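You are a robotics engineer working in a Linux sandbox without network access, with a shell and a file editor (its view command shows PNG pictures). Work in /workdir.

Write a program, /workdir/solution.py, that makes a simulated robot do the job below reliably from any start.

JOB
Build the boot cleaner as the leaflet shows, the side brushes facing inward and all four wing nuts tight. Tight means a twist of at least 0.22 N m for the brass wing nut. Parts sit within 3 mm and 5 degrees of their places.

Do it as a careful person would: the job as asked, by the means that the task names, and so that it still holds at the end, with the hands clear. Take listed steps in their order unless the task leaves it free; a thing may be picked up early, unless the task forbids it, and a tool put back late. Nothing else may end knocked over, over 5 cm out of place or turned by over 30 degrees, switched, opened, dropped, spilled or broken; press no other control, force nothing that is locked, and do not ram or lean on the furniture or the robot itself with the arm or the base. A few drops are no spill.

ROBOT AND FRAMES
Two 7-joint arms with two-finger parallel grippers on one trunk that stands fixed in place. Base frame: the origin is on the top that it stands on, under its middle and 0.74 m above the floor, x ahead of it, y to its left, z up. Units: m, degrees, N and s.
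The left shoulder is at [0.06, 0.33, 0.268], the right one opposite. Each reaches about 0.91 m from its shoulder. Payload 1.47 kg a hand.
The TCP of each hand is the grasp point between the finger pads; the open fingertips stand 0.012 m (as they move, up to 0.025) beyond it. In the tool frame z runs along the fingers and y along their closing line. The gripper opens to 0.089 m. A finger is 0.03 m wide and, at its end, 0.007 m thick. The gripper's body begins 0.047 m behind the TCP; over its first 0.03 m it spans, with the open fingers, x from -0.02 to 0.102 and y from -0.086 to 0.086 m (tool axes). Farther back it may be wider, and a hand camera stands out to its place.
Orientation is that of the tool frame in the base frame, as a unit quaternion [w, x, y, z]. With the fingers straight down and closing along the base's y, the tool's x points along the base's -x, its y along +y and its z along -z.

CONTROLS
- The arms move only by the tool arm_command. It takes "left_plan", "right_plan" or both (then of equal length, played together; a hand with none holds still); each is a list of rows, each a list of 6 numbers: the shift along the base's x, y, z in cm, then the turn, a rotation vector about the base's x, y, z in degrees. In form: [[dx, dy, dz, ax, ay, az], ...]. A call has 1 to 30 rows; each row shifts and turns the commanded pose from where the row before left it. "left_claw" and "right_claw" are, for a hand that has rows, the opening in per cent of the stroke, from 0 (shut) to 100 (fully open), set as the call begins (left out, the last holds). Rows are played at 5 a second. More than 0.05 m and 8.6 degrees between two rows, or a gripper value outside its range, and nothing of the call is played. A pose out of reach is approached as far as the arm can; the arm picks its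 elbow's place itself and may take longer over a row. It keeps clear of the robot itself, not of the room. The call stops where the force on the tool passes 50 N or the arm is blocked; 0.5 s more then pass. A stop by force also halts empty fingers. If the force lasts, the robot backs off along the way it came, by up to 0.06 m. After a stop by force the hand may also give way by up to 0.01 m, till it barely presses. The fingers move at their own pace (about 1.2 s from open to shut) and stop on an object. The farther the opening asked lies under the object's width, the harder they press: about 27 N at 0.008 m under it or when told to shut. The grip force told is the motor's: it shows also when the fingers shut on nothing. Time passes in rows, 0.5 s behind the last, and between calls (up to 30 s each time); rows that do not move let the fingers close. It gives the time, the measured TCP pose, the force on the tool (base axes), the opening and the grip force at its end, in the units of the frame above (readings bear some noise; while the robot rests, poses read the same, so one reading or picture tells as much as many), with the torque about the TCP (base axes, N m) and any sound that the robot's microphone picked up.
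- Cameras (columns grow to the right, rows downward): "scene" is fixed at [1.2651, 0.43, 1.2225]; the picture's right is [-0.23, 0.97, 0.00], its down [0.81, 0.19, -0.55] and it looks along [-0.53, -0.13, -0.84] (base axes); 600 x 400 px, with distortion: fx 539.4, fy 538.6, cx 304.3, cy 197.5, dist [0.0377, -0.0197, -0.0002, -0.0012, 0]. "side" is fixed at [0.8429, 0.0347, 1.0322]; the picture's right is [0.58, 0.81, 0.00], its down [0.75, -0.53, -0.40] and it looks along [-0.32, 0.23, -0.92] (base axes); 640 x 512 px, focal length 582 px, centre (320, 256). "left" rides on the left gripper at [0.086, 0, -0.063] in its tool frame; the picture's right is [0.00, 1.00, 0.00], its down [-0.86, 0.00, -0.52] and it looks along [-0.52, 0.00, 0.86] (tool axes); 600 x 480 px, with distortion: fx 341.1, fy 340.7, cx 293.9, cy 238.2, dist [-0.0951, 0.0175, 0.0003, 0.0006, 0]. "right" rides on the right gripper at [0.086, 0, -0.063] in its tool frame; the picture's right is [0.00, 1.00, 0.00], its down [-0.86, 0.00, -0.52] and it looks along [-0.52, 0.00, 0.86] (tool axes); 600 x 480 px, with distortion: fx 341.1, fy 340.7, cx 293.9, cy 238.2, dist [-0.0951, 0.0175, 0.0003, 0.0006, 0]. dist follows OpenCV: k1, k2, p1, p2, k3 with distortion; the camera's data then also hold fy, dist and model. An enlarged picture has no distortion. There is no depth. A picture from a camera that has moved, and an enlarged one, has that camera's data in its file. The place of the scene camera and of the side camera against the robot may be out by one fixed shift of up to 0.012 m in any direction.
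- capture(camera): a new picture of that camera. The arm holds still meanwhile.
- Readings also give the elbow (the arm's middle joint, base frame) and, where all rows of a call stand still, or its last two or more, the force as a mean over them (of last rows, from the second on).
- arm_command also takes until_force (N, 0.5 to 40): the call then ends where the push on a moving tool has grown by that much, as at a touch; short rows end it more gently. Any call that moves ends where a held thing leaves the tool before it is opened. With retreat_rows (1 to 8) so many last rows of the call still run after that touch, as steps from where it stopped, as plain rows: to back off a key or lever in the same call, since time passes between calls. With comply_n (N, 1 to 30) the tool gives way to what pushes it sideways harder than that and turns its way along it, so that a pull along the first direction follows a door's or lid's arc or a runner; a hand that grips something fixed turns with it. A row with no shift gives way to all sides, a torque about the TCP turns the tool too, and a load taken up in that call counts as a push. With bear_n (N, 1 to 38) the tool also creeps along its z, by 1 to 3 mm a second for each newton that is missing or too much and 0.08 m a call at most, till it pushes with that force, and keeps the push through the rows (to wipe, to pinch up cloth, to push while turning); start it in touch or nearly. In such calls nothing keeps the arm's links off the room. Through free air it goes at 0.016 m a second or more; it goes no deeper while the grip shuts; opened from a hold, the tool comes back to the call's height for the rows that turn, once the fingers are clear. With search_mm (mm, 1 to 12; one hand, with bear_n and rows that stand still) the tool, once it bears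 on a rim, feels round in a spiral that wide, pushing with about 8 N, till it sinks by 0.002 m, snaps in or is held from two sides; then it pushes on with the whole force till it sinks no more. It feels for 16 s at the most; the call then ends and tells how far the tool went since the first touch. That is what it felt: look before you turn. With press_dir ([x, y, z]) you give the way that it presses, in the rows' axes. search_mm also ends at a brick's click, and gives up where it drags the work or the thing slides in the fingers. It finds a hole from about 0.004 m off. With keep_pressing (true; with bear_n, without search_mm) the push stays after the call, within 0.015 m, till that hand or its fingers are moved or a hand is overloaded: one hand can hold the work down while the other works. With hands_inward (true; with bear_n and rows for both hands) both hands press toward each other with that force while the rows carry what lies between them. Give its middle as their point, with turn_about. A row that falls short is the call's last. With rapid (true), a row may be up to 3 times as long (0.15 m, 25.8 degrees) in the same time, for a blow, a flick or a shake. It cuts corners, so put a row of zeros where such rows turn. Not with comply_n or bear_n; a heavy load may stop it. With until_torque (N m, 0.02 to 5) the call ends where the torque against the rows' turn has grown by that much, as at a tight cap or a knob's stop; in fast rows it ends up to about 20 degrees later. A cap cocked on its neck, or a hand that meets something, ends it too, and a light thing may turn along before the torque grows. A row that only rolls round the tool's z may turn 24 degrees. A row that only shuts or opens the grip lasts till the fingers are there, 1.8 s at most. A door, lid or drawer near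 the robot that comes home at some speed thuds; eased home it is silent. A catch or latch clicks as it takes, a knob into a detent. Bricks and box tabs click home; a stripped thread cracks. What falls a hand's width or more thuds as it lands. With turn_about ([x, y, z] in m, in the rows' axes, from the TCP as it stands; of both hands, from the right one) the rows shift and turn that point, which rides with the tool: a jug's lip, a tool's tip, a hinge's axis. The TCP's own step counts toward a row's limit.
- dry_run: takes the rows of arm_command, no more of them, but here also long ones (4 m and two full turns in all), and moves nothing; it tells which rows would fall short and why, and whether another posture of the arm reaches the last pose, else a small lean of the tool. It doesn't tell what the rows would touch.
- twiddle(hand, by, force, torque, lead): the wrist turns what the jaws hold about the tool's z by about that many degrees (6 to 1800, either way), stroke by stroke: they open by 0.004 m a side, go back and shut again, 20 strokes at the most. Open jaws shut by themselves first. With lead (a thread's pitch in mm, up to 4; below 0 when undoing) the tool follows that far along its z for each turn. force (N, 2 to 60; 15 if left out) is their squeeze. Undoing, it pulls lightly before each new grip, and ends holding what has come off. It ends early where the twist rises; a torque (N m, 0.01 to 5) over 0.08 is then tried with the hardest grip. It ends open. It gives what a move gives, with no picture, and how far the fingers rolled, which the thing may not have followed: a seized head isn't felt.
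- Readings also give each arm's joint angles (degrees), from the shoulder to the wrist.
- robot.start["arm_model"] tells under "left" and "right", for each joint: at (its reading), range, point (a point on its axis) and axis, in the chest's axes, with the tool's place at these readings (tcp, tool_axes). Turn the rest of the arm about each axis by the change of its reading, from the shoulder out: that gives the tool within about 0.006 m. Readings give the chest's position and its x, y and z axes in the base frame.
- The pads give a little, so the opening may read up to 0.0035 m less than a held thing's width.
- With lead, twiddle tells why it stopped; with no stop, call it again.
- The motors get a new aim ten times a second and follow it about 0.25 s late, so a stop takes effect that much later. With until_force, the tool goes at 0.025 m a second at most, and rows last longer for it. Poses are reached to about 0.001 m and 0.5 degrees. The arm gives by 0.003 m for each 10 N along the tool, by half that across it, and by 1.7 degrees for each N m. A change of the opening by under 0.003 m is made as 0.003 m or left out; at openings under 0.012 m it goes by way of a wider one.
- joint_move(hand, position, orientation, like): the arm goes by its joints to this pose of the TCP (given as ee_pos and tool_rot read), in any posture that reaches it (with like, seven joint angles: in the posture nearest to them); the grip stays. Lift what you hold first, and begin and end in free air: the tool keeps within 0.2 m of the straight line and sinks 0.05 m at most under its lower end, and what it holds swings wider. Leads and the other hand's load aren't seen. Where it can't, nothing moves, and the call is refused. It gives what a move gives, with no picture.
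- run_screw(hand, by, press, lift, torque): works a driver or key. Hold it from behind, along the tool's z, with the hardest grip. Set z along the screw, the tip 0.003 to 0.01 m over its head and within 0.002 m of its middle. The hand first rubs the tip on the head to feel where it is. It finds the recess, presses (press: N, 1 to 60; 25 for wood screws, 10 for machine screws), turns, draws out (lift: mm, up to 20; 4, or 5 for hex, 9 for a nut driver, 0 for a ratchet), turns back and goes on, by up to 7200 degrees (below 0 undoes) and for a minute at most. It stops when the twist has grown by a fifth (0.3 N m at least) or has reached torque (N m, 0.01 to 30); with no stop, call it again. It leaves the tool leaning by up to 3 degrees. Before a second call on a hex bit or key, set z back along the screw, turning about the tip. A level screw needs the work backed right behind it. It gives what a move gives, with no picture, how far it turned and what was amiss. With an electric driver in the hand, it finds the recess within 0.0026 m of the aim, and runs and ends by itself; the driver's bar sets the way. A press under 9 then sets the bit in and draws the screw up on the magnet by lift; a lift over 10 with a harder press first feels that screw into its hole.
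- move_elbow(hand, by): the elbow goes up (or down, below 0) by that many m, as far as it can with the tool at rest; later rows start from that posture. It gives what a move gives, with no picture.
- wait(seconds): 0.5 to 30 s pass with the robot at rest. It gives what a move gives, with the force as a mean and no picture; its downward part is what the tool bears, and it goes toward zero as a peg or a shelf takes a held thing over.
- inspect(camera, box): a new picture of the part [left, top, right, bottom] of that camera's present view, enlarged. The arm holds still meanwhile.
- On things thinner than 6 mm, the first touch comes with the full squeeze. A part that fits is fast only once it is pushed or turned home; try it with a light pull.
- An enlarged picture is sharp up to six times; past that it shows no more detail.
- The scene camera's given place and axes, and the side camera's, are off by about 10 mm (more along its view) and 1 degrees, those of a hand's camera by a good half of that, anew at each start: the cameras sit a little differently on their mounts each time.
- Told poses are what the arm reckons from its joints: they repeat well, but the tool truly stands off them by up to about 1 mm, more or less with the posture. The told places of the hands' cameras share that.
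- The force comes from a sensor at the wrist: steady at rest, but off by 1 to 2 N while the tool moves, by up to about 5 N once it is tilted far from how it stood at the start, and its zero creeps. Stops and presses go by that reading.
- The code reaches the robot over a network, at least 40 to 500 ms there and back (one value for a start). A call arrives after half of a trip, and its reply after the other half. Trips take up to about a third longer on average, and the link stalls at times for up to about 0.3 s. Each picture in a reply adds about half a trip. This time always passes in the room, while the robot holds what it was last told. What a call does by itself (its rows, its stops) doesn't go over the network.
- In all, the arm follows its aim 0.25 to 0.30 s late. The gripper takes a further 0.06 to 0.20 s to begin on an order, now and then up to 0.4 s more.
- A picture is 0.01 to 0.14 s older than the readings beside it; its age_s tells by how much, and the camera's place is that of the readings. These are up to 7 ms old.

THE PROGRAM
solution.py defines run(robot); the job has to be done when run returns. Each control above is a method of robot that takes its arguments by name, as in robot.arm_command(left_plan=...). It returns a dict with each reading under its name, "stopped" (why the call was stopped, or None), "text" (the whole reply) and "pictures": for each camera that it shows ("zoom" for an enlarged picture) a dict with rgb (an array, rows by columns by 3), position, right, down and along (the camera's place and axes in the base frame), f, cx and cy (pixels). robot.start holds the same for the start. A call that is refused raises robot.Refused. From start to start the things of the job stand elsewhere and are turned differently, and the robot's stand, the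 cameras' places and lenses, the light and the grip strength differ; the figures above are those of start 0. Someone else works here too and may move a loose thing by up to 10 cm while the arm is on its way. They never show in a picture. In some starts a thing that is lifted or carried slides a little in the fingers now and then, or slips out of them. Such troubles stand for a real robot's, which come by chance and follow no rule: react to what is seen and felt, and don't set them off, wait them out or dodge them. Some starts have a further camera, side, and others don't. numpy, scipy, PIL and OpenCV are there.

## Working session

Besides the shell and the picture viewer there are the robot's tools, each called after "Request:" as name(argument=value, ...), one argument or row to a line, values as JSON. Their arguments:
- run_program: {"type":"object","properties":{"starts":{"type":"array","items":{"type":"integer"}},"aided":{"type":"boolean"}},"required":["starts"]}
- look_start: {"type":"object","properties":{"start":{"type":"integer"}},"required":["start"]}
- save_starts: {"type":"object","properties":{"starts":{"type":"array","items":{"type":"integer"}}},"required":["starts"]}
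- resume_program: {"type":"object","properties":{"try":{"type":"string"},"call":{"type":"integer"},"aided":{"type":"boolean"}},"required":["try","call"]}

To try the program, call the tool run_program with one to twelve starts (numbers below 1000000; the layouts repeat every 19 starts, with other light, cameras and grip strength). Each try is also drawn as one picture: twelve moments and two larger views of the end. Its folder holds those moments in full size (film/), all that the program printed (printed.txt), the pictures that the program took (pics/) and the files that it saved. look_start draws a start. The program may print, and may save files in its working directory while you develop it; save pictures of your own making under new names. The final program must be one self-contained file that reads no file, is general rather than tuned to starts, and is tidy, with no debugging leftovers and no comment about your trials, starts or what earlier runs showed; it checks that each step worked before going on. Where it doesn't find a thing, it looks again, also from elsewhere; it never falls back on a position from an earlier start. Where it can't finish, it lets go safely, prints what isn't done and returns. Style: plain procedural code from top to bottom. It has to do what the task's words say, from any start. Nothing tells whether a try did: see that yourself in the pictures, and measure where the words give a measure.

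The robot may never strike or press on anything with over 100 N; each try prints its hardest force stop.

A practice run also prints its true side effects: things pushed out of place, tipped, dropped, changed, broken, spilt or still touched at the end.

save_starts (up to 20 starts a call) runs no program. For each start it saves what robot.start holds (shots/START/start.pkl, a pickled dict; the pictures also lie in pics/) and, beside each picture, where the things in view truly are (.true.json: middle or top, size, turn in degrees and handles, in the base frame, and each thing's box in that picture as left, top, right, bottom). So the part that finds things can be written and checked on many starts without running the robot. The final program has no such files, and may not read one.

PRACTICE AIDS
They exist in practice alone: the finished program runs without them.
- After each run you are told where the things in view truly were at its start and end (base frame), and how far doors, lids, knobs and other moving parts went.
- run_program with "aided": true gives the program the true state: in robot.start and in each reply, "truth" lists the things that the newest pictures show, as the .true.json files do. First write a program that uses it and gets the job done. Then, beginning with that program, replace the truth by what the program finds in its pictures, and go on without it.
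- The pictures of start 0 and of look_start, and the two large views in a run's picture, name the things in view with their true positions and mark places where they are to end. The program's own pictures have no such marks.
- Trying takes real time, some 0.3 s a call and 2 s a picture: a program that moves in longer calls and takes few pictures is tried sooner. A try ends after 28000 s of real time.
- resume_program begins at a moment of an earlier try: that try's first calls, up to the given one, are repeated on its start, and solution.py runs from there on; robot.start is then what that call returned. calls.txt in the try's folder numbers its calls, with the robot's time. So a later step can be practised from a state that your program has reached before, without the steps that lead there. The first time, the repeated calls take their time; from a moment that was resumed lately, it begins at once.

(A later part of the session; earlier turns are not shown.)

Request:
run_program(
  starts=[12,13,14,15,16,17,18,0,4,8,10,1],
  aided=true,
)

```text
start 12: the program ran to its end; ended at 1546 s after 780 calls; force stops 0; side effects: none; picture: runs/018_start12/film.png
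truly, at the start (base frame, m): sole brush middle [0.397, 0.184, 0.03], turned -134.0 degrees; sole brush middle [0.342, 0.179, 0.03], turned 45.0 degrees; sole brush middle [0.654, 0.491, 0.03], turned 45.0 degrees; sole brush middle [0.698, 0.535, 0.03], turned 45.0 degrees; side brush middle [0.291, 0.128, 0.029], turned 45.0 degrees; top rail middle [0.243, 0.08, 0.021], turned 45.0 degrees; side brush middle [0.825, 0.504, 0.029], turned -133.0 degrees; top rail middle [0.797, 0.634, 0.021], turned 45.0 degrees; spacer sleeve middle [0.54, 0.199, 0.034], turned -65.0 degrees; spacer sleeve middle [0.599, 0.241, 0.034], turned 22.0 degrees; spacer sleeve middle [0.716, 0.362, 0.034], turned -167.0 degrees; spacer sleeve middle [0.68, 0.325, 0.034], turned -46.0 degrees; brass wing nut middle [0.609, 0.169, 0.017], turned 94.0 degrees; brass wing nut middle [0.424, 0.005, 0.017], turned -171.0 degrees; brass wing nut middle [0.794, 0.363, 0.017], turned -147.0 degrees; brass wing nut middle [0.697, 0.225, 0.009], turned 169.0 degrees
truly, at the end (base frame, m): sole brush middle [0.513, 0.329, 0.038], turned -135.0 degrees; sole brush middle [0.478, 0.294, 0.038], turned 45.0 degrees; sole brush middle [0.549, 0.365, 0.038], turned 45.0 degrees; sole brush middle [0.584, 0.399, 0.038], turned 45.0 degrees; side brush middle [0.457, 0.273, 0.087], turned 45.0 degrees; top rail middle [0.447, 0.263, 0.111], turned 45.0 degrees; side brush middle [0.605, 0.42, 0.087], turned -135.0 degrees; top rail middle [0.614, 0.43, 0.111], turned 45.0 degrees; spacer sleeve middle [0.411, 0.299, 0.042], turned -50.0 degrees; spacer sleeve middle [0.482, 0.228, 0.042], turned 34.0 degrees; spacer sleeve middle [0.578, 0.465, 0.042], turned -157.0 degrees; spacer sleeve middle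 [0.649, 0.395, 0.042], turned -29.0 degrees; brass wing nut middle [0.482, 0.228, 0.126], turned 145.0 degrees; brass wing nut middle [0.649, 0.395, 0.126], turned 166.0 degrees; brass wing nut middle [0.579, 0.466, 0.126], turned 176.0 degrees; brass wing nut middle [0.412, 0.299, 0.126], turned 135.0 degrees
The boot cleaner is built and its wing nuts are tight.
calls 780 time 1545.8 cpu 66

start 13: the program ran to its end; ended at 1148 s after 673 calls; force stops 0; side effects: none; picture: runs/018_start13/film.png
truly, at the start (base frame, m): sole brush middle [0.423, 0.177, 0.03], turned -127.0 degrees; sole brush middle [0.342, 0.179, 0.03], turned 45.0 degrees; sole brush middle [0.654, 0.491, 0.03], turned 45.0 degrees; sole brush middle [0.698, 0.535, 0.03], turned 45.0 degrees; side brush middle [0.291, 0.128, 0.029], turned 45.0 degrees; top rail middle [0.243, 0.08, 0.021], turned 45.0 degrees; side brush middle [0.749, 0.586, 0.029], turned -135.0 degrees; top rail middle [0.797, 0.634, 0.021], turned 45.0 degrees; spacer sleeve middle [0.577, 0.197, 0.034], turned 100.0 degrees; spacer sleeve middle [0.401, 0.07, 0.034], turned 78.0 degrees; spacer sleeve middle [0.663, 0.322, 0.034], turned 107.0 degrees; spacer sleeve middle [0.792, 0.438, 0.034], turned 45.0 degrees; brass wing nut middle [0.628, 0.229, 0.017], turned 120.0 degrees; brass wing nut middle [0.365, -0.007, 0.017], turned -45.0 degrees; brass wing nut middle [0.724, 0.315, 0.017], turned 69.0 degrees; brass wing nut middle [0.584, 0.101, 0.011], turned -114.0 degrees
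truly, at the end (base frame, m): sole brush middle [0.512, 0.329, 0.038], turned -135.0 degrees; sole brush middle [0.477, 0.293, 0.038], turned 45.0 degrees; sole brush middle [0.547, 0.364, 0.038], turned 45.0 degrees; sole brush middle [0.582, 0.4, 0.038], turned 45.0 degrees; side brush middle [0.456, 0.273, 0.087], turned 45.0 degrees; top rail middle [0.446, 0.263, 0.111], turned 45.0 degrees; side brush middle [0.603, 0.421, 0.087], turned -135.0 degrees; top rail middle [0.612, 0.431, 0.111], turned 45.0 degrees; spacer sleeve middle [0.481, 0.229, 0.042], turned 110.0 degrees; spacer sleeve middle [0.41, 0.3, 0.042], turned 105.0 degrees; spacer sleeve middle [0.648, 0.395, 0.042], turned 117.0 degrees; spacer sleeve middle [0.578, 0.466, 0.042], turned 44.0 degrees; brass wing nut middle [0.481, 0.228, 0.126], turned 139.0 degrees; brass wing nut middle [0.577, 0.466, 0.126], turned 175.0 degrees; brass wing nut middle [0.41, 0.299, 0.126], turned 157.0 degrees; brass wing nut middle [0.648, 0.395, 0.126], turned -35.0 degrees
The boot cleaner is built and its wing nuts are tight.
calls 673 time 1148.0 cpu 48

start 14: the program ran to its end; ended at 1196 s after 716 calls; force stops 0; side effects: none; picture: runs/018_start14/film.png
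truly, at the start (base frame, m): sole brush middle [0.315, 0.223, 0.03], turned 45.0 degrees; sole brush middle [0.271, 0.179, 0.03], turned 45.0 degrees; sole brush middle [0.583, 0.491, 0.03], turned 45.0 degrees; sole brush middle [0.627, 0.535, 0.03], turned 45.0 degrees; side brush middle [0.22, 0.128, 0.029], turned 45.0 degrees; top rail middle [0.172, 0.08, 0.021], turned 45.0 degrees; side brush middle [0.678, 0.586, 0.029], turned -135.0 degrees; top rail middle [0.726, 0.634, 0.021], turned 45.0 degrees; spacer sleeve middle [0.433, 0.165, 0.034], turned 66.0 degrees; spacer sleeve middle [0.353, 0.087, 0.034], turned 152.0 degrees; spacer sleeve middle [0.679, 0.396, 0.034], turned 45.0 degrees; spacer sleeve middle [0.721, 0.465, 0.034], turned -143.0 degrees; brass wing nut middle [0.386, 0.0, 0.017], turned 177.0 degrees; brass wing nut middle [0.27, -0.004, 0.017], turned -49.0 degrees; brass wing nut middle [0.618, 0.255, 0.017], turned 115.0 degrees; brass wing nut middle [0.786, 0.53, 0.017], turned 168.0 degrees
truly, at the end (base frame, m): sole brush middle [0.443, 0.328, 0.038], turned 45.0 degrees; sole brush middle [0.407, 0.293, 0.038], turned 45.0 degrees; sole brush middle [0.477, 0.364, 0.038], turned 45.0 degrees; sole brush middle [0.513, 0.399, 0.038], turned 45.0 degrees; side brush middle [0.386, 0.272, 0.087], turned 45.0 degrees; top rail middle [0.377, 0.263, 0.111], turned 45.0 degrees; side brush middle [0.534, 0.42, 0.087], turned -135.0 degrees; top rail middle [0.544, 0.429, 0.111], turned 45.0 degrees; spacer sleeve middle [0.412, 0.228, 0.042], turned 65.0 degrees; spacer sleeve middle [0.34, 0.299, 0.042], turned -168.0 degrees; spacer sleeve middle [0.578, 0.394, 0.042], turned 61.0 degrees; spacer sleeve middle [0.508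, 0.466, 0.042], turned -129.0 degrees; brass wing nut middle [0.411, 0.228, 0.126], turned 144.0 degrees; brass wing nut middle [0.341, 0.298, 0.126], turned 150.0 degrees; brass wing nut middle [0.578, 0.394, 0.126], turned 162.0 degrees; brass wing nut middle [0.508, 0.465, 0.126], turned 161.0 degrees
The boot cleaner is built and its wing nuts are tight.
calls 716 time 1196.2 cpu 53

start 15: the program ran to its end; ended at 1353 s after 771 calls; force stops 0; side effects: none; picture: runs/018_start15/film.png
truly, at the start (base frame, m): sole brush middle [0.385, 0.223, 0.03], turned 45.0 degrees; sole brush middle [0.342, 0.179, 0.03], turned 45.0 degrees; sole brush middle [0.654, 0.491, 0.03], turned 45.0 degrees; sole brush middle [0.698, 0.535, 0.03], turned 45.0 degrees; side brush middle [0.291, 0.128, 0.029], turned 45.0 degrees; top rail middle [0.243, 0.08, 0.021], turned 45.0 degrees; side brush middle [0.696, 0.648, 0.029], turned -137.0 degrees; top rail middle [0.797, 0.634, 0.021], turned 45.0 degrees; spacer sleeve middle [0.434, 0.12, 0.034], turned -83.0 degrees; spacer sleeve middle [0.376, 0.051, 0.034], turned 28.0 degrees; spacer sleeve middle [0.709, 0.4, 0.034], turned -90.0 degrees; spacer sleeve middle [0.615, 0.277, 0.034], turned 45.0 degrees; brass wing nut middle [0.646, 0.235, 0.017], turned 135.0 degrees; brass wing nut middle [0.421, 0.001, 0.017], turned -138.0 degrees; brass wing nut middle [0.786, 0.309, 0.011], turned -99.0 degrees; brass wing nut middle [0.626, 0.162, 0.01], turned -121.0 degrees
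truly, at the end (base frame, m): sole brush middle [0.512, 0.328, 0.038], turned 45.0 degrees; sole brush middle [0.478, 0.293, 0.038], turned 45.0 degrees; sole brush middle [0.548, 0.363, 0.038], turned 45.0 degrees; sole brush middle [0.583, 0.399, 0.038], turned 45.0 degrees; side brush middle [0.457, 0.272, 0.087], turned 45.0 degrees; top rail middle [0.447, 0.262, 0.111], turned 45.0 degrees; side brush middle [0.604, 0.42, 0.087], turned -135.0 degrees; top rail middle [0.613, 0.43, 0.111], turned 45.0 degrees; spacer sleeve middle [0.482, 0.227, 0.042], turned -73.0 degrees; spacer sleeve middle [0.411, 0.299, 0.042], turned 64.0 degrees; spacer sleeve middle [0.578, 0.465, 0.042], turned -55.0 degrees; spacer sleeve middle [0.648, 0.395, 0.042], turned 61.0 degrees; brass wing nut middle [0.482, 0.228, 0.126], turned 145.0 degrees; brass wing nut middle [0.649, 0.395, 0.126], turned 142.0 degrees; brass wing nut middle [0.578, 0.465, 0.126], turned -58.0 degrees; brass wing nut middle [0.411, 0.298, 0.126], turned 153.0 degrees
The boot cleaner is built and its wing nuts are tight.
calls 771 time 1352.5 cpu 77

start 16: the program ran to its end; ended at 1384 s after 712 calls; force stops 0; side effects: none; picture: runs/018_start16/film.png
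truly, at the start (base frame, m): sole brush middle [0.3, 0.236, 0.03], turned -143.0 degrees; sole brush middle [0.271, 0.179, 0.03], turned 45.0 degrees; sole brush middle [0.583, 0.491, 0.03], turned 45.0 degrees; sole brush middle [0.627, 0.535, 0.03], turned 45.0 degrees; side brush middle [0.22, 0.128, 0.029], turned 45.0 degrees; top rail middle [0.172, 0.08, 0.021], turned 45.0 degrees; side brush middle [0.814, 0.43, 0.029], turned -50.0 degrees; top rail middle [0.726, 0.634, 0.021], turned 45.0 degrees; spacer sleeve middle [0.379, 0.091, 0.034], turned 160.0 degrees; spacer sleeve middle [0.308, 0.04, 0.034], turned -152.0 degrees; spacer sleeve middle [0.681, 0.424, 0.034], turned 130.0 degrees; spacer sleeve middle [0.721, 0.438, 0.034], turned 45.0 degrees; brass wing nut middle [0.565, 0.185, 0.017], turned 111.0 degrees; brass wing nut middle [0.717, 0.349, 0.017], turned 73.0 degrees; brass wing nut middle [0.476, 0.129, 0.017], turned -165.0 degrees; brass wing nut middle [0.655, 0.283, 0.017], turned 138.0 degrees
truly, at the end (base frame, m): sole brush middle [0.443, 0.329, 0.038], turned -135.0 degrees; sole brush middle [0.408, 0.294, 0.038], turned 45.0 degrees; sole brush middle [0.478, 0.365, 0.038], turned 45.0 degrees; sole brush middle [0.514, 0.4, 0.038], turned 45.0 degrees; side brush middle [0.387, 0.274, 0.087], turned 45.0 degrees; top rail middle [0.376, 0.264, 0.111], turned 45.0 degrees; side brush middle [0.534, 0.42, 0.087], turned -135.0 degrees; top rail middle [0.544, 0.431, 0.111], turned 45.0 degrees; spacer sleeve middle [0.412, 0.229, 0.042], turned 158.0 degrees; spacer sleeve middle [0.342, 0.299, 0.042], turned -117.0 degrees; spacer sleeve middle [0.578, 0.396, 0.042], turned 114.0 degrees; spacer sleeve middle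 [0.508, 0.466, 0.042], turned 42.0 degrees; brass wing nut middle [0.578, 0.395, 0.126], turned 167.0 degrees; brass wing nut middle [0.341, 0.299, 0.126], turned 137.0 degrees; brass wing nut middle [0.412, 0.228, 0.126], turned 139.0 degrees; brass wing nut middle [0.508, 0.466, 0.126], turned 156.0 degrees
The boot cleaner is built and its wing nuts are tight.
calls 712 time 1383.7 cpu 54

start 17: the program ran to its end; ended at 1294 s after 751 calls; force stops 1, the hardest at 50 N; side effects: none; picture: runs/018_start17/film.png
truly, at the start (base frame, m): sole brush middle [0.35, 0.258, 0.03], turned 45.0 degrees; sole brush middle [0.306, 0.214, 0.03], turned 45.0 degrees; sole brush middle [0.619, 0.527, 0.03], turned 45.0 degrees; sole brush middle [0.663, 0.571, 0.03], turned 45.0 degrees; side brush middle [0.255, 0.163, 0.029], turned 45.0 degrees; top rail middle [0.207, 0.115, 0.021], turned 45.0 degrees; side brush middle [0.659, 0.672, 0.029], turned -133.0 degrees; top rail middle [0.762, 0.67, 0.021], turned 45.0 degrees; spacer sleeve middle [0.445, 0.163, 0.034], turned 45.0 degrees; spacer sleeve middle [0.368, 0.065, 0.034], turned 55.0 degrees; spacer sleeve middle [0.684, 0.449, 0.034], turned -65.0 degrees; spacer sleeve middle [0.705, 0.408, 0.034], turned -114.0 degrees; brass wing nut middle [0.509, 0.128, 0.017], turned -13.0 degrees; brass wing nut middle [0.28, 0.025, 0.017], turned 10.0 degrees; brass wing nut middle [0.587, 0.242, 0.017], turned -37.0 degrees; brass wing nut middle [0.732, 0.318, 0.008], turned -7.0 degrees
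truly, at the end (base frame, m): sole brush middle [0.478, 0.364, 0.038], turned 45.0 degrees; sole brush middle [0.442, 0.328, 0.038], turned 45.0 degrees; sole brush middle [0.513, 0.399, 0.038], turned 45.0 degrees; sole brush middle [0.549, 0.435, 0.038], turned 45.0 degrees; side brush middle [0.422, 0.308, 0.087], turned 44.0 degrees; top rail middle [0.412, 0.298, 0.111], turned 44.0 degrees; side brush middle [0.569, 0.455, 0.087], turned -135.0 degrees; top rail middle [0.579, 0.465, 0.111], turned 45.0 degrees; spacer sleeve middle [0.447, 0.263, 0.042], turned 61.0 degrees; spacer sleeve middle [0.375, 0.334, 0.042], turned 88.0 degrees; spacer sleeve middle [0.614, 0.43, 0.042], turned -34.0 degrees; spacer sleeve middle [0.544, 0.501, 0.042], turned -93.0 degrees; brass wing nut middle [0.376, 0.334, 0.126], turned 159.0 degrees; brass wing nut middle [0.543, 0.5, 0.126], turned 177.0 degrees; brass wing nut middle [0.447, 0.263, 0.126], turned 142.0 degrees; brass wing nut middle [0.614, 0.43, 0.126], turned -11.0 degrees
The boot cleaner is built and its wing nuts are tight.
calls 751 time 1293.6 cpu 61

start 18: the program ran to its end; ended at 1478 s after 745 calls; force stops 2, the hardest at 50 N; side effects: none; picture: runs/018_start18/film.png
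truly, at the start (base frame, m): sole brush middle [0.315, 0.223, 0.03], turned 45.0 degrees; sole brush middle [0.271, 0.179, 0.03], turned 45.0 degrees; sole brush middle [0.583, 0.491, 0.03], turned 45.0 degrees; sole brush middle [0.627, 0.535, 0.03], turned 45.0 degrees; side brush middle [0.22, 0.128, 0.029], turned 45.0 degrees; top rail middle [0.172, 0.08, 0.021], turned 45.0 degrees; side brush middle [0.623, 0.639, 0.029], turned -127.0 degrees; top rail middle [0.726, 0.634, 0.021], turned 45.0 degrees; spacer sleeve middle [0.32, 0.042, 0.034], turned -137.0 degrees; spacer sleeve middle [0.392, 0.136, 0.034], turned 99.0 degrees; spacer sleeve middle [0.645, 0.383, 0.034], turned 35.0 degrees; spacer sleeve middle [0.684, 0.418, 0.034], turned -112.0 degrees; brass wing nut middle [0.463, 0.114, 0.017], turned 89.0 degrees; brass wing nut middle [0.441, 0.046, 0.01], turned -124.0 degrees; brass wing nut middle [0.79, 0.463, 0.017], turned 179.0 degrees; brass wing nut middle [0.554, 0.173, 0.017], turned -7.0 degrees
truly, at the end (base frame, m): sole brush middle [0.441, 0.328, 0.038], turned 45.0 degrees; sole brush middle [0.405, 0.292, 0.038], turned 45.0 degrees; sole brush middle [0.476, 0.363, 0.038], turned 45.0 degrees; sole brush middle [0.511, 0.399, 0.038], turned 45.0 degrees; side brush middle [0.385, 0.272, 0.087], turned 45.0 degrees; top rail middle [0.375, 0.262, 0.111], turned 45.0 degrees; side brush middle [0.533, 0.419, 0.087], turned -135.0 degrees; top rail middle [0.542, 0.43, 0.111], turned 45.0 degrees; spacer sleeve middle [0.41, 0.228, 0.042], turned -115.0 degrees; spacer sleeve middle [0.34, 0.297, 0.042], turned 130.0 degrees; spacer sleeve middle [0.577, 0.395, 0.042], turned 37.0 degrees; spacer sleeve middle [0.507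, 0.465, 0.042], turned -117.0 degrees; brass wing nut middle [0.411, 0.227, 0.126], turned 87.0 degrees; brass wing nut middle [0.34, 0.298, 0.126], turned 139.0 degrees; brass wing nut middle [0.506, 0.465, 0.126], turned -8.0 degrees; brass wing nut middle [0.577, 0.395, 0.126], turned 167.0 degrees
The boot cleaner is built and its wing nuts are tight.
calls 745 time 1477.8 cpu 60

start 0: the program ran to its end; ended at 1304 s after 740 calls; force stops 0; side effects: none; picture: runs/018_start0/film.png
truly, at the start (base frame, m): sole brush middle [0.315, 0.223, 0.03], turned 45.0 degrees; sole brush middle [0.271, 0.179, 0.03], turned 45.0 degrees; sole brush middle [0.583, 0.491, 0.03], turned 45.0 degrees; sole brush middle [0.627, 0.535, 0.03], turned 45.0 degrees; side brush middle [0.22, 0.128, 0.029], turned 45.0 degrees; top rail middle [0.172, 0.08, 0.021], turned 45.0 degrees; side brush middle [0.678, 0.586, 0.029], turned -135.0 degrees; top rail middle [0.726, 0.634, 0.021], turned 45.0 degrees; spacer sleeve middle [0.532, 0.223, 0.034], turned -149.0 degrees; spacer sleeve middle [0.368, 0.06, 0.034], turned 0.0 degrees; spacer sleeve middle [0.6, 0.308, 0.034], turned 87.0 degrees; spacer sleeve middle [0.707, 0.472, 0.034], turned 39.0 degrees; brass wing nut middle [0.667, 0.29, 0.017], turned 155.0 degrees; brass wing nut middle [0.618, 0.243, 0.017], turned -153.0 degrees; brass wing nut middle [0.706, 0.348, 0.017], turned 13.0 degrees; brass wing nut middle [0.479, 0.101, 0.017], turned -141.0 degrees
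truly, at the end (base frame, m): sole brush middle [0.444, 0.328, 0.038], turned 45.0 degrees; sole brush middle [0.408, 0.293, 0.038], turned 45.0 degrees; sole brush middle [0.479, 0.364, 0.038], turned 45.0 degrees; sole brush middle [0.515, 0.399, 0.038], turned 45.0 degrees; side brush middle [0.388, 0.273, 0.087], turned 45.0 degrees; top rail middle [0.377, 0.263, 0.111], turned 45.0 degrees; side brush middle [0.535, 0.419, 0.087], turned -135.0 degrees; top rail middle [0.545, 0.43, 0.111], turned 45.0 degrees; spacer sleeve middle [0.413, 0.227, 0.042], turned -147.0 degrees; spacer sleeve middle [0.342, 0.297, 0.042], turned 63.0 degrees; spacer sleeve middle [0.579, 0.394, 0.042], turned 98.0 degrees; spacer sleeve middle [0.51, 0.464, 0.042], turned 39.0 degrees; brass wing nut middle [0.509, 0.465, 0.126], turned 170.0 degrees; brass wing nut middle [0.58, 0.394, 0.126], turned 129.0 degrees; brass wing nut middle [0.412, 0.227, 0.126], turned 130.0 degrees; brass wing nut middle [0.342, 0.298, 0.126], turned 128.0 degrees
The boot cleaner is built and its wing nuts are tight.
calls 740 time 1304.4 cpu 47

start 4: the program ran to its end; ended at 1404 s after 738 calls; force stops 0; side effects: none; picture: runs/018_start4/film.png
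truly, at the start (base frame, m): sole brush middle [0.297, 0.238, 0.03], turned -129.0 degrees; sole brush middle [0.271, 0.179, 0.03], turned 45.0 degrees; sole brush middle [0.583, 0.491, 0.03], turned 45.0 degrees; sole brush middle [0.627, 0.535, 0.03], turned 45.0 degrees; side brush middle [0.22, 0.128, 0.029], turned 45.0 degrees; top rail middle [0.172, 0.08, 0.021], turned 45.0 degrees; side brush middle [0.678, 0.586, 0.029], turned -135.0 degrees; top rail middle [0.726, 0.634, 0.021], turned 45.0 degrees; spacer sleeve middle [0.624, 0.335, 0.034], turned 87.0 degrees; spacer sleeve middle [0.328, 0.083, 0.034], turned 133.0 degrees; spacer sleeve middle [0.679, 0.396, 0.034], turned 45.0 degrees; spacer sleeve middle [0.73, 0.491, 0.034], turned -78.0 degrees; brass wing nut middle [0.573, 0.219, 0.017], turned 178.0 degrees; brass wing nut middle [0.368, -0.011, 0.017], turned 121.0 degrees; brass wing nut middle [0.473, 0.101, 0.017], turned 29.0 degrees; brass wing nut middle [0.528, 0.135, 0.01], turned -123.0 degrees
truly, at the end (base frame, m): sole brush middle [0.443, 0.33, 0.038], turned -135.0 degrees; sole brush middle [0.407, 0.295, 0.038], turned 45.0 degrees; sole brush middle [0.479, 0.365, 0.038], turned 45.0 degrees; sole brush middle [0.514, 0.401, 0.038], turned 45.0 degrees; side brush middle [0.387, 0.274, 0.087], turned 45.0 degrees; top rail middle [0.377, 0.264, 0.111], turned 45.0 degrees; side brush middle [0.534, 0.421, 0.087], turned -135.0 degrees; top rail middle [0.544, 0.431, 0.111], turned 45.0 degrees; spacer sleeve middle [0.579, 0.395, 0.042], turned 102.0 degrees; spacer sleeve middle [0.411, 0.229, 0.042], turned -179.0 degrees; spacer sleeve middle [0.509, 0.466, 0.042], turned 76.0 degrees; spacer sleeve middle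 [0.34, 0.3, 0.042], turned -92.0 degrees; brass wing nut middle [0.508, 0.466, 0.126], turned -2.0 degrees; brass wing nut middle [0.341, 0.3, 0.126], turned 155.0 degrees; brass wing nut middle [0.411, 0.229, 0.126], turned 136.0 degrees; brass wing nut middle [0.579, 0.395, 0.126], turned 166.0 degrees
The boot cleaner is built and its wing nuts are tight.
calls 738 time 1403.5 cpu 53

start 8: the program ran to its end; ended at 1416 s after 720 calls; force stops 0; side effects: none; picture: runs/018_start8/film.png
truly, at the start (base frame, m): sole brush middle [0.385, 0.223, 0.03], turned 45.0 degrees; sole brush middle [0.342, 0.179, 0.03], turned 45.0 degrees; sole brush middle [0.654, 0.491, 0.03], turned 45.0 degrees; sole brush middle [0.698, 0.535, 0.03], turned 45.0 degrees; side brush middle [0.291, 0.128, 0.029], turned 45.0 degrees; top rail middle [0.243, 0.08, 0.021], turned 45.0 degrees; side brush middle [0.675, 0.637, 0.029], turned -136.0 degrees; top rail middle [0.797, 0.634, 0.021], turned 45.0 degrees; spacer sleeve middle [0.682, 0.31, 0.034], turned 109.0 degrees; spacer sleeve middle [0.397, 0.08, 0.034], turned 27.0 degrees; spacer sleeve middle [0.744, 0.372, 0.034], turned -29.0 degrees; spacer sleeve middle [0.796, 0.488, 0.034], turned -49.0 degrees; brass wing nut middle [0.377, -0.012, 0.017], turned 2.0 degrees; brass wing nut middle [0.753, 0.313, 0.017], turned -17.0 degrees; brass wing nut middle [0.714, 0.258, 0.017], turned -58.0 degrees; brass wing nut middle [0.826, 0.37, 0.017], turned 105.0 degrees
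truly, at the end (base frame, m): sole brush middle [0.512, 0.328, 0.038], turned 45.0 degrees; sole brush middle [0.477, 0.292, 0.038], turned 45.0 degrees; sole brush middle [0.547, 0.364, 0.038], turned 45.0 degrees; sole brush middle [0.583, 0.4, 0.038], turned 45.0 degrees; side brush middle [0.457, 0.272, 0.087], turned 45.0 degrees; top rail middle [0.446, 0.263, 0.111], turned 45.0 degrees; side brush middle [0.603, 0.42, 0.087], turned -135.0 degrees; top rail middle [0.613, 0.429, 0.111], turned 45.0 degrees; spacer sleeve middle [0.648, 0.395, 0.042], turned 128.0 degrees; spacer sleeve middle [0.481, 0.228, 0.042], turned 26.0 degrees; spacer sleeve middle [0.577, 0.465, 0.042], turned -8.0 degrees; spacer sleeve middle [0.411, 0.299, 0.042], turned -24.0 degrees; brass wing nut middle [0.578, 0.465, 0.126], turned 176.0 degrees; brass wing nut middle [0.411, 0.299, 0.126], turned 154.0 degrees; brass wing nut middle [0.482, 0.228, 0.126], turned 146.0 degrees; brass wing nut middle [0.649, 0.395, 0.126], turned -22.0 degrees
The boot cleaner is built and its wing nuts are tight.
calls 720 time 1415.3 cpu 61

start 10: the program ran to its end; ended at 1427 s after 724 calls; force stops 0; side effects: none; picture: runs/018_start10/film.png
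truly, at the start (base frame, m): sole brush middle [0.385, 0.223, 0.03], turned 45.0 degrees; sole brush middle [0.342, 0.179, 0.03], turned 45.0 degrees; sole brush middle [0.654, 0.491, 0.03], turned 45.0 degrees; sole brush middle [0.698, 0.535, 0.03], turned 45.0 degrees; side brush middle [0.291, 0.128, 0.029], turned 45.0 degrees; top rail middle [0.243, 0.08, 0.021], turned 45.0 degrees; side brush middle [0.749, 0.586, 0.029], turned -135.0 degrees; top rail middle [0.797, 0.634, 0.021], turned 45.0 degrees; spacer sleeve middle [0.404, 0.041, 0.034], turned -149.0 degrees; spacer sleeve middle [0.44, 0.115, 0.034], turned 97.0 degrees; spacer sleeve middle [0.681, 0.343, 0.034], turned 162.0 degrees; spacer sleeve middle [0.766, 0.442, 0.034], turned 125.0 degrees; brass wing nut middle [0.67, 0.274, 0.017], turned 12.0 degrees; brass wing nut middle [0.535, 0.129, 0.017], turned 24.0 degrees; brass wing nut middle [0.841, 0.464, 0.017], turned -58.0 degrees; brass wing nut middle [0.749, 0.302, 0.017], turned -152.0 degrees
truly, at the end (base frame, m): sole brush middle [0.512, 0.328, 0.038], turned 45.0 degrees; sole brush middle [0.477, 0.293, 0.038], turned 45.0 degrees; sole brush middle [0.549, 0.363, 0.038], turned 45.0 degrees; sole brush middle [0.583, 0.399, 0.038], turned 45.0 degrees; side brush middle [0.457, 0.272, 0.087], turned 45.0 degrees; top rail middle [0.447, 0.262, 0.111], turned 45.0 degrees; side brush middle [0.604, 0.418, 0.087], turned -135.0 degrees; top rail middle [0.614, 0.429, 0.111], turned 45.0 degrees; spacer sleeve middle [0.411, 0.298, 0.042], turned -127.0 degrees; spacer sleeve middle [0.483, 0.227, 0.042], turned 106.0 degrees; spacer sleeve middle [0.648, 0.393, 0.042], turned -169.0 degrees; spacer sleeve middle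 [0.578, 0.464, 0.042], turned 132.0 degrees; brass wing nut middle [0.482, 0.227, 0.126], turned -41.0 degrees; brass wing nut middle [0.411, 0.298, 0.126], turned 152.0 degrees; brass wing nut middle [0.578, 0.465, 0.126], turned 171.0 degrees; brass wing nut middle [0.649, 0.394, 0.126], turned 165.0 degrees
The boot cleaner is built and its wing nuts are tight.
calls 724 time 1426.9 cpu 62

start 1: the program ran to its end; ended at 1635 s after 987 calls; force stops 4, the hardest at 50 N; side effects: none; picture: runs/018_start1/film.png
truly, at the start (base frame, m): sole brush middle [0.385, 0.223, 0.03], turned 45.0 degrees; sole brush middle [0.342, 0.179, 0.03], turned 45.0 degrees; sole brush middle [0.654, 0.491, 0.03], turned 45.0 degrees; sole brush middle [0.698, 0.535, 0.03], turned 45.0 degrees; side brush middle [0.291, 0.128, 0.029], turned 45.0 degrees; top rail middle [0.243, 0.08, 0.021], turned 45.0 degrees; side brush middle [0.749, 0.586, 0.029], turned -135.0 degrees; top rail middle [0.797, 0.634, 0.021], turned 45.0 degrees; spacer sleeve middle [0.421, 0.091, 0.034], turned 37.0 degrees; spacer sleeve middle [0.385, 0.031, 0.034], turned 44.0 degrees; spacer sleeve middle [0.742, 0.403, 0.034], turned 91.0 degrees; spacer sleeve middle [0.808, 0.436, 0.034], turned 23.0 degrees; brass wing nut middle [0.683, 0.211, 0.009], turned 142.0 degrees; brass wing nut middle [0.644, 0.173, 0.008], turned -65.0 degrees; brass wing nut middle [0.702, 0.262, 0.017], turned 98.0 degrees; brass wing nut middle [0.541, 0.127, 0.017], turned 104.0 degrees
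truly, at the end (base frame, m): sole brush middle [0.512, 0.328, 0.038], turned 45.0 degrees; sole brush middle [0.477, 0.293, 0.038], turned 45.0 degrees; sole brush middle [0.547, 0.364, 0.038], turned 45.0 degrees; sole brush middle [0.582, 0.4, 0.038], turned 45.0 degrees; side brush middle [0.455, 0.273, 0.087], turned 45.0 degrees; top rail middle [0.446, 0.264, 0.111], turned 45.0 degrees; side brush middle [0.604, 0.419, 0.087], turned -135.0 degrees; top rail middle [0.614, 0.429, 0.111], turned 45.0 degrees; spacer sleeve middle [0.482, 0.227, 0.042], turned 51.0 degrees; spacer sleeve middle [0.411, 0.298, 0.042], turned 95.0 degrees; spacer sleeve middle [0.648, 0.394, 0.042], turned 108.0 degrees; spacer sleeve middle [0.578, 0.465, 0.042], turned 46.0 degrees; brass wing nut middle [0.578, 0.465, 0.126], turned 176.0 degrees; brass wing nut middle [0.649, 0.395, 0.126], turned -14.0 degrees; brass wing nut middle [0.481, 0.228, 0.126], turned 144.0 degrees; brass wing nut middle [0.411, 0.299, 0.126], turned 157.0 degrees
The boot cleaner is built and its wing nuts are tight.
calls 987 time 1634.5 cpu 125
```

```bash
cd /workdir && ls && cp -r src tmp/src_bak5 && wc -l src/* && cat dev/show.py && cat dev/build.sh && ls -d */ && ls tries 2>/dev/null | tail -30
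```

```text
dev
pics
runs
shots
solution.py
src
start0
tmp
   82 src/a_geom.py
  141 src/b_model.py
   59 src/c_cam.py
   79 src/d_move.py
  116 src/e_see.py
  397 src/f_find.py
  272 src/g_plan.py
  294 src/h_handle.py
   83 src/i_nuts.py
 1523 total
"""show.py RUNGLOB [pattern|-] [nmin nmax] : compact view of dev.txt"""
import sys,re,glob
pat=sys.argv[2] if len(sys.argv)>2 and sys.argv[2]!='-' else None
if pat=='bad': pat='STOP|MISSED|NOGRIP|FAILED|EMPTY|search|NONE|hook|REFUSED|False$|Error'
lo,hi=(int(sys.argv[3]),int(sys.argv[4])) if len(sys.argv)>4 else (0,1e9)
W=int(sys.argv[5]) if len(sys.argv)>5 else 150
for f in sorted(glob.glob(f'/workdir/runs/{sys.argv[1]}/dev.txt'),key=lambda f:(f.split('/')[-2][:3],int(re.findall(r'start(\d+)',f)[0]))):
    print('==',f.split('/')[-2]); prev=''
    for l in open(f):
        l=l.rstrip(); m=re.match(r'\[(\d+) ',l)
        if not m: print(l); continue
        p,prev=prev,l
        if 'EMPTY' in l and not re.search(r'\] (offer|run_down)',p):
            c=re.search(r'cl \[ *(-?[\d.]+)',l)
            if float(c.group(1))<20: continue
        if not lo<=int(m.group(1))<=hi or pat and not re.search(pat,l): continue
        l=re.sub(r'STOP stopped in row \d+ \(left hand\): ','STOP ',l); l=l.replace('; the commanded pose is now the measured one','').replace("'",'')
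        l=re.sub(r'\[ +','[',re.sub(r' +',' ',l)); l=re.sub(r'\.(?=[ \]])','',l)
        print(l[:W])
#!/bin/bash
cd /workdir; cat src/*.py > solution.py
[ "$1" = final ] || cat dev/hooks.py >> solution.py
python -c "
import ast,sys; ast.parse(open('solution.py').read())"; python -m pyflakes solution.py 2>/dev/null; wc -l solution.py
dev/
pics/
runs/
shots/
src/
start0/
tmp/
```

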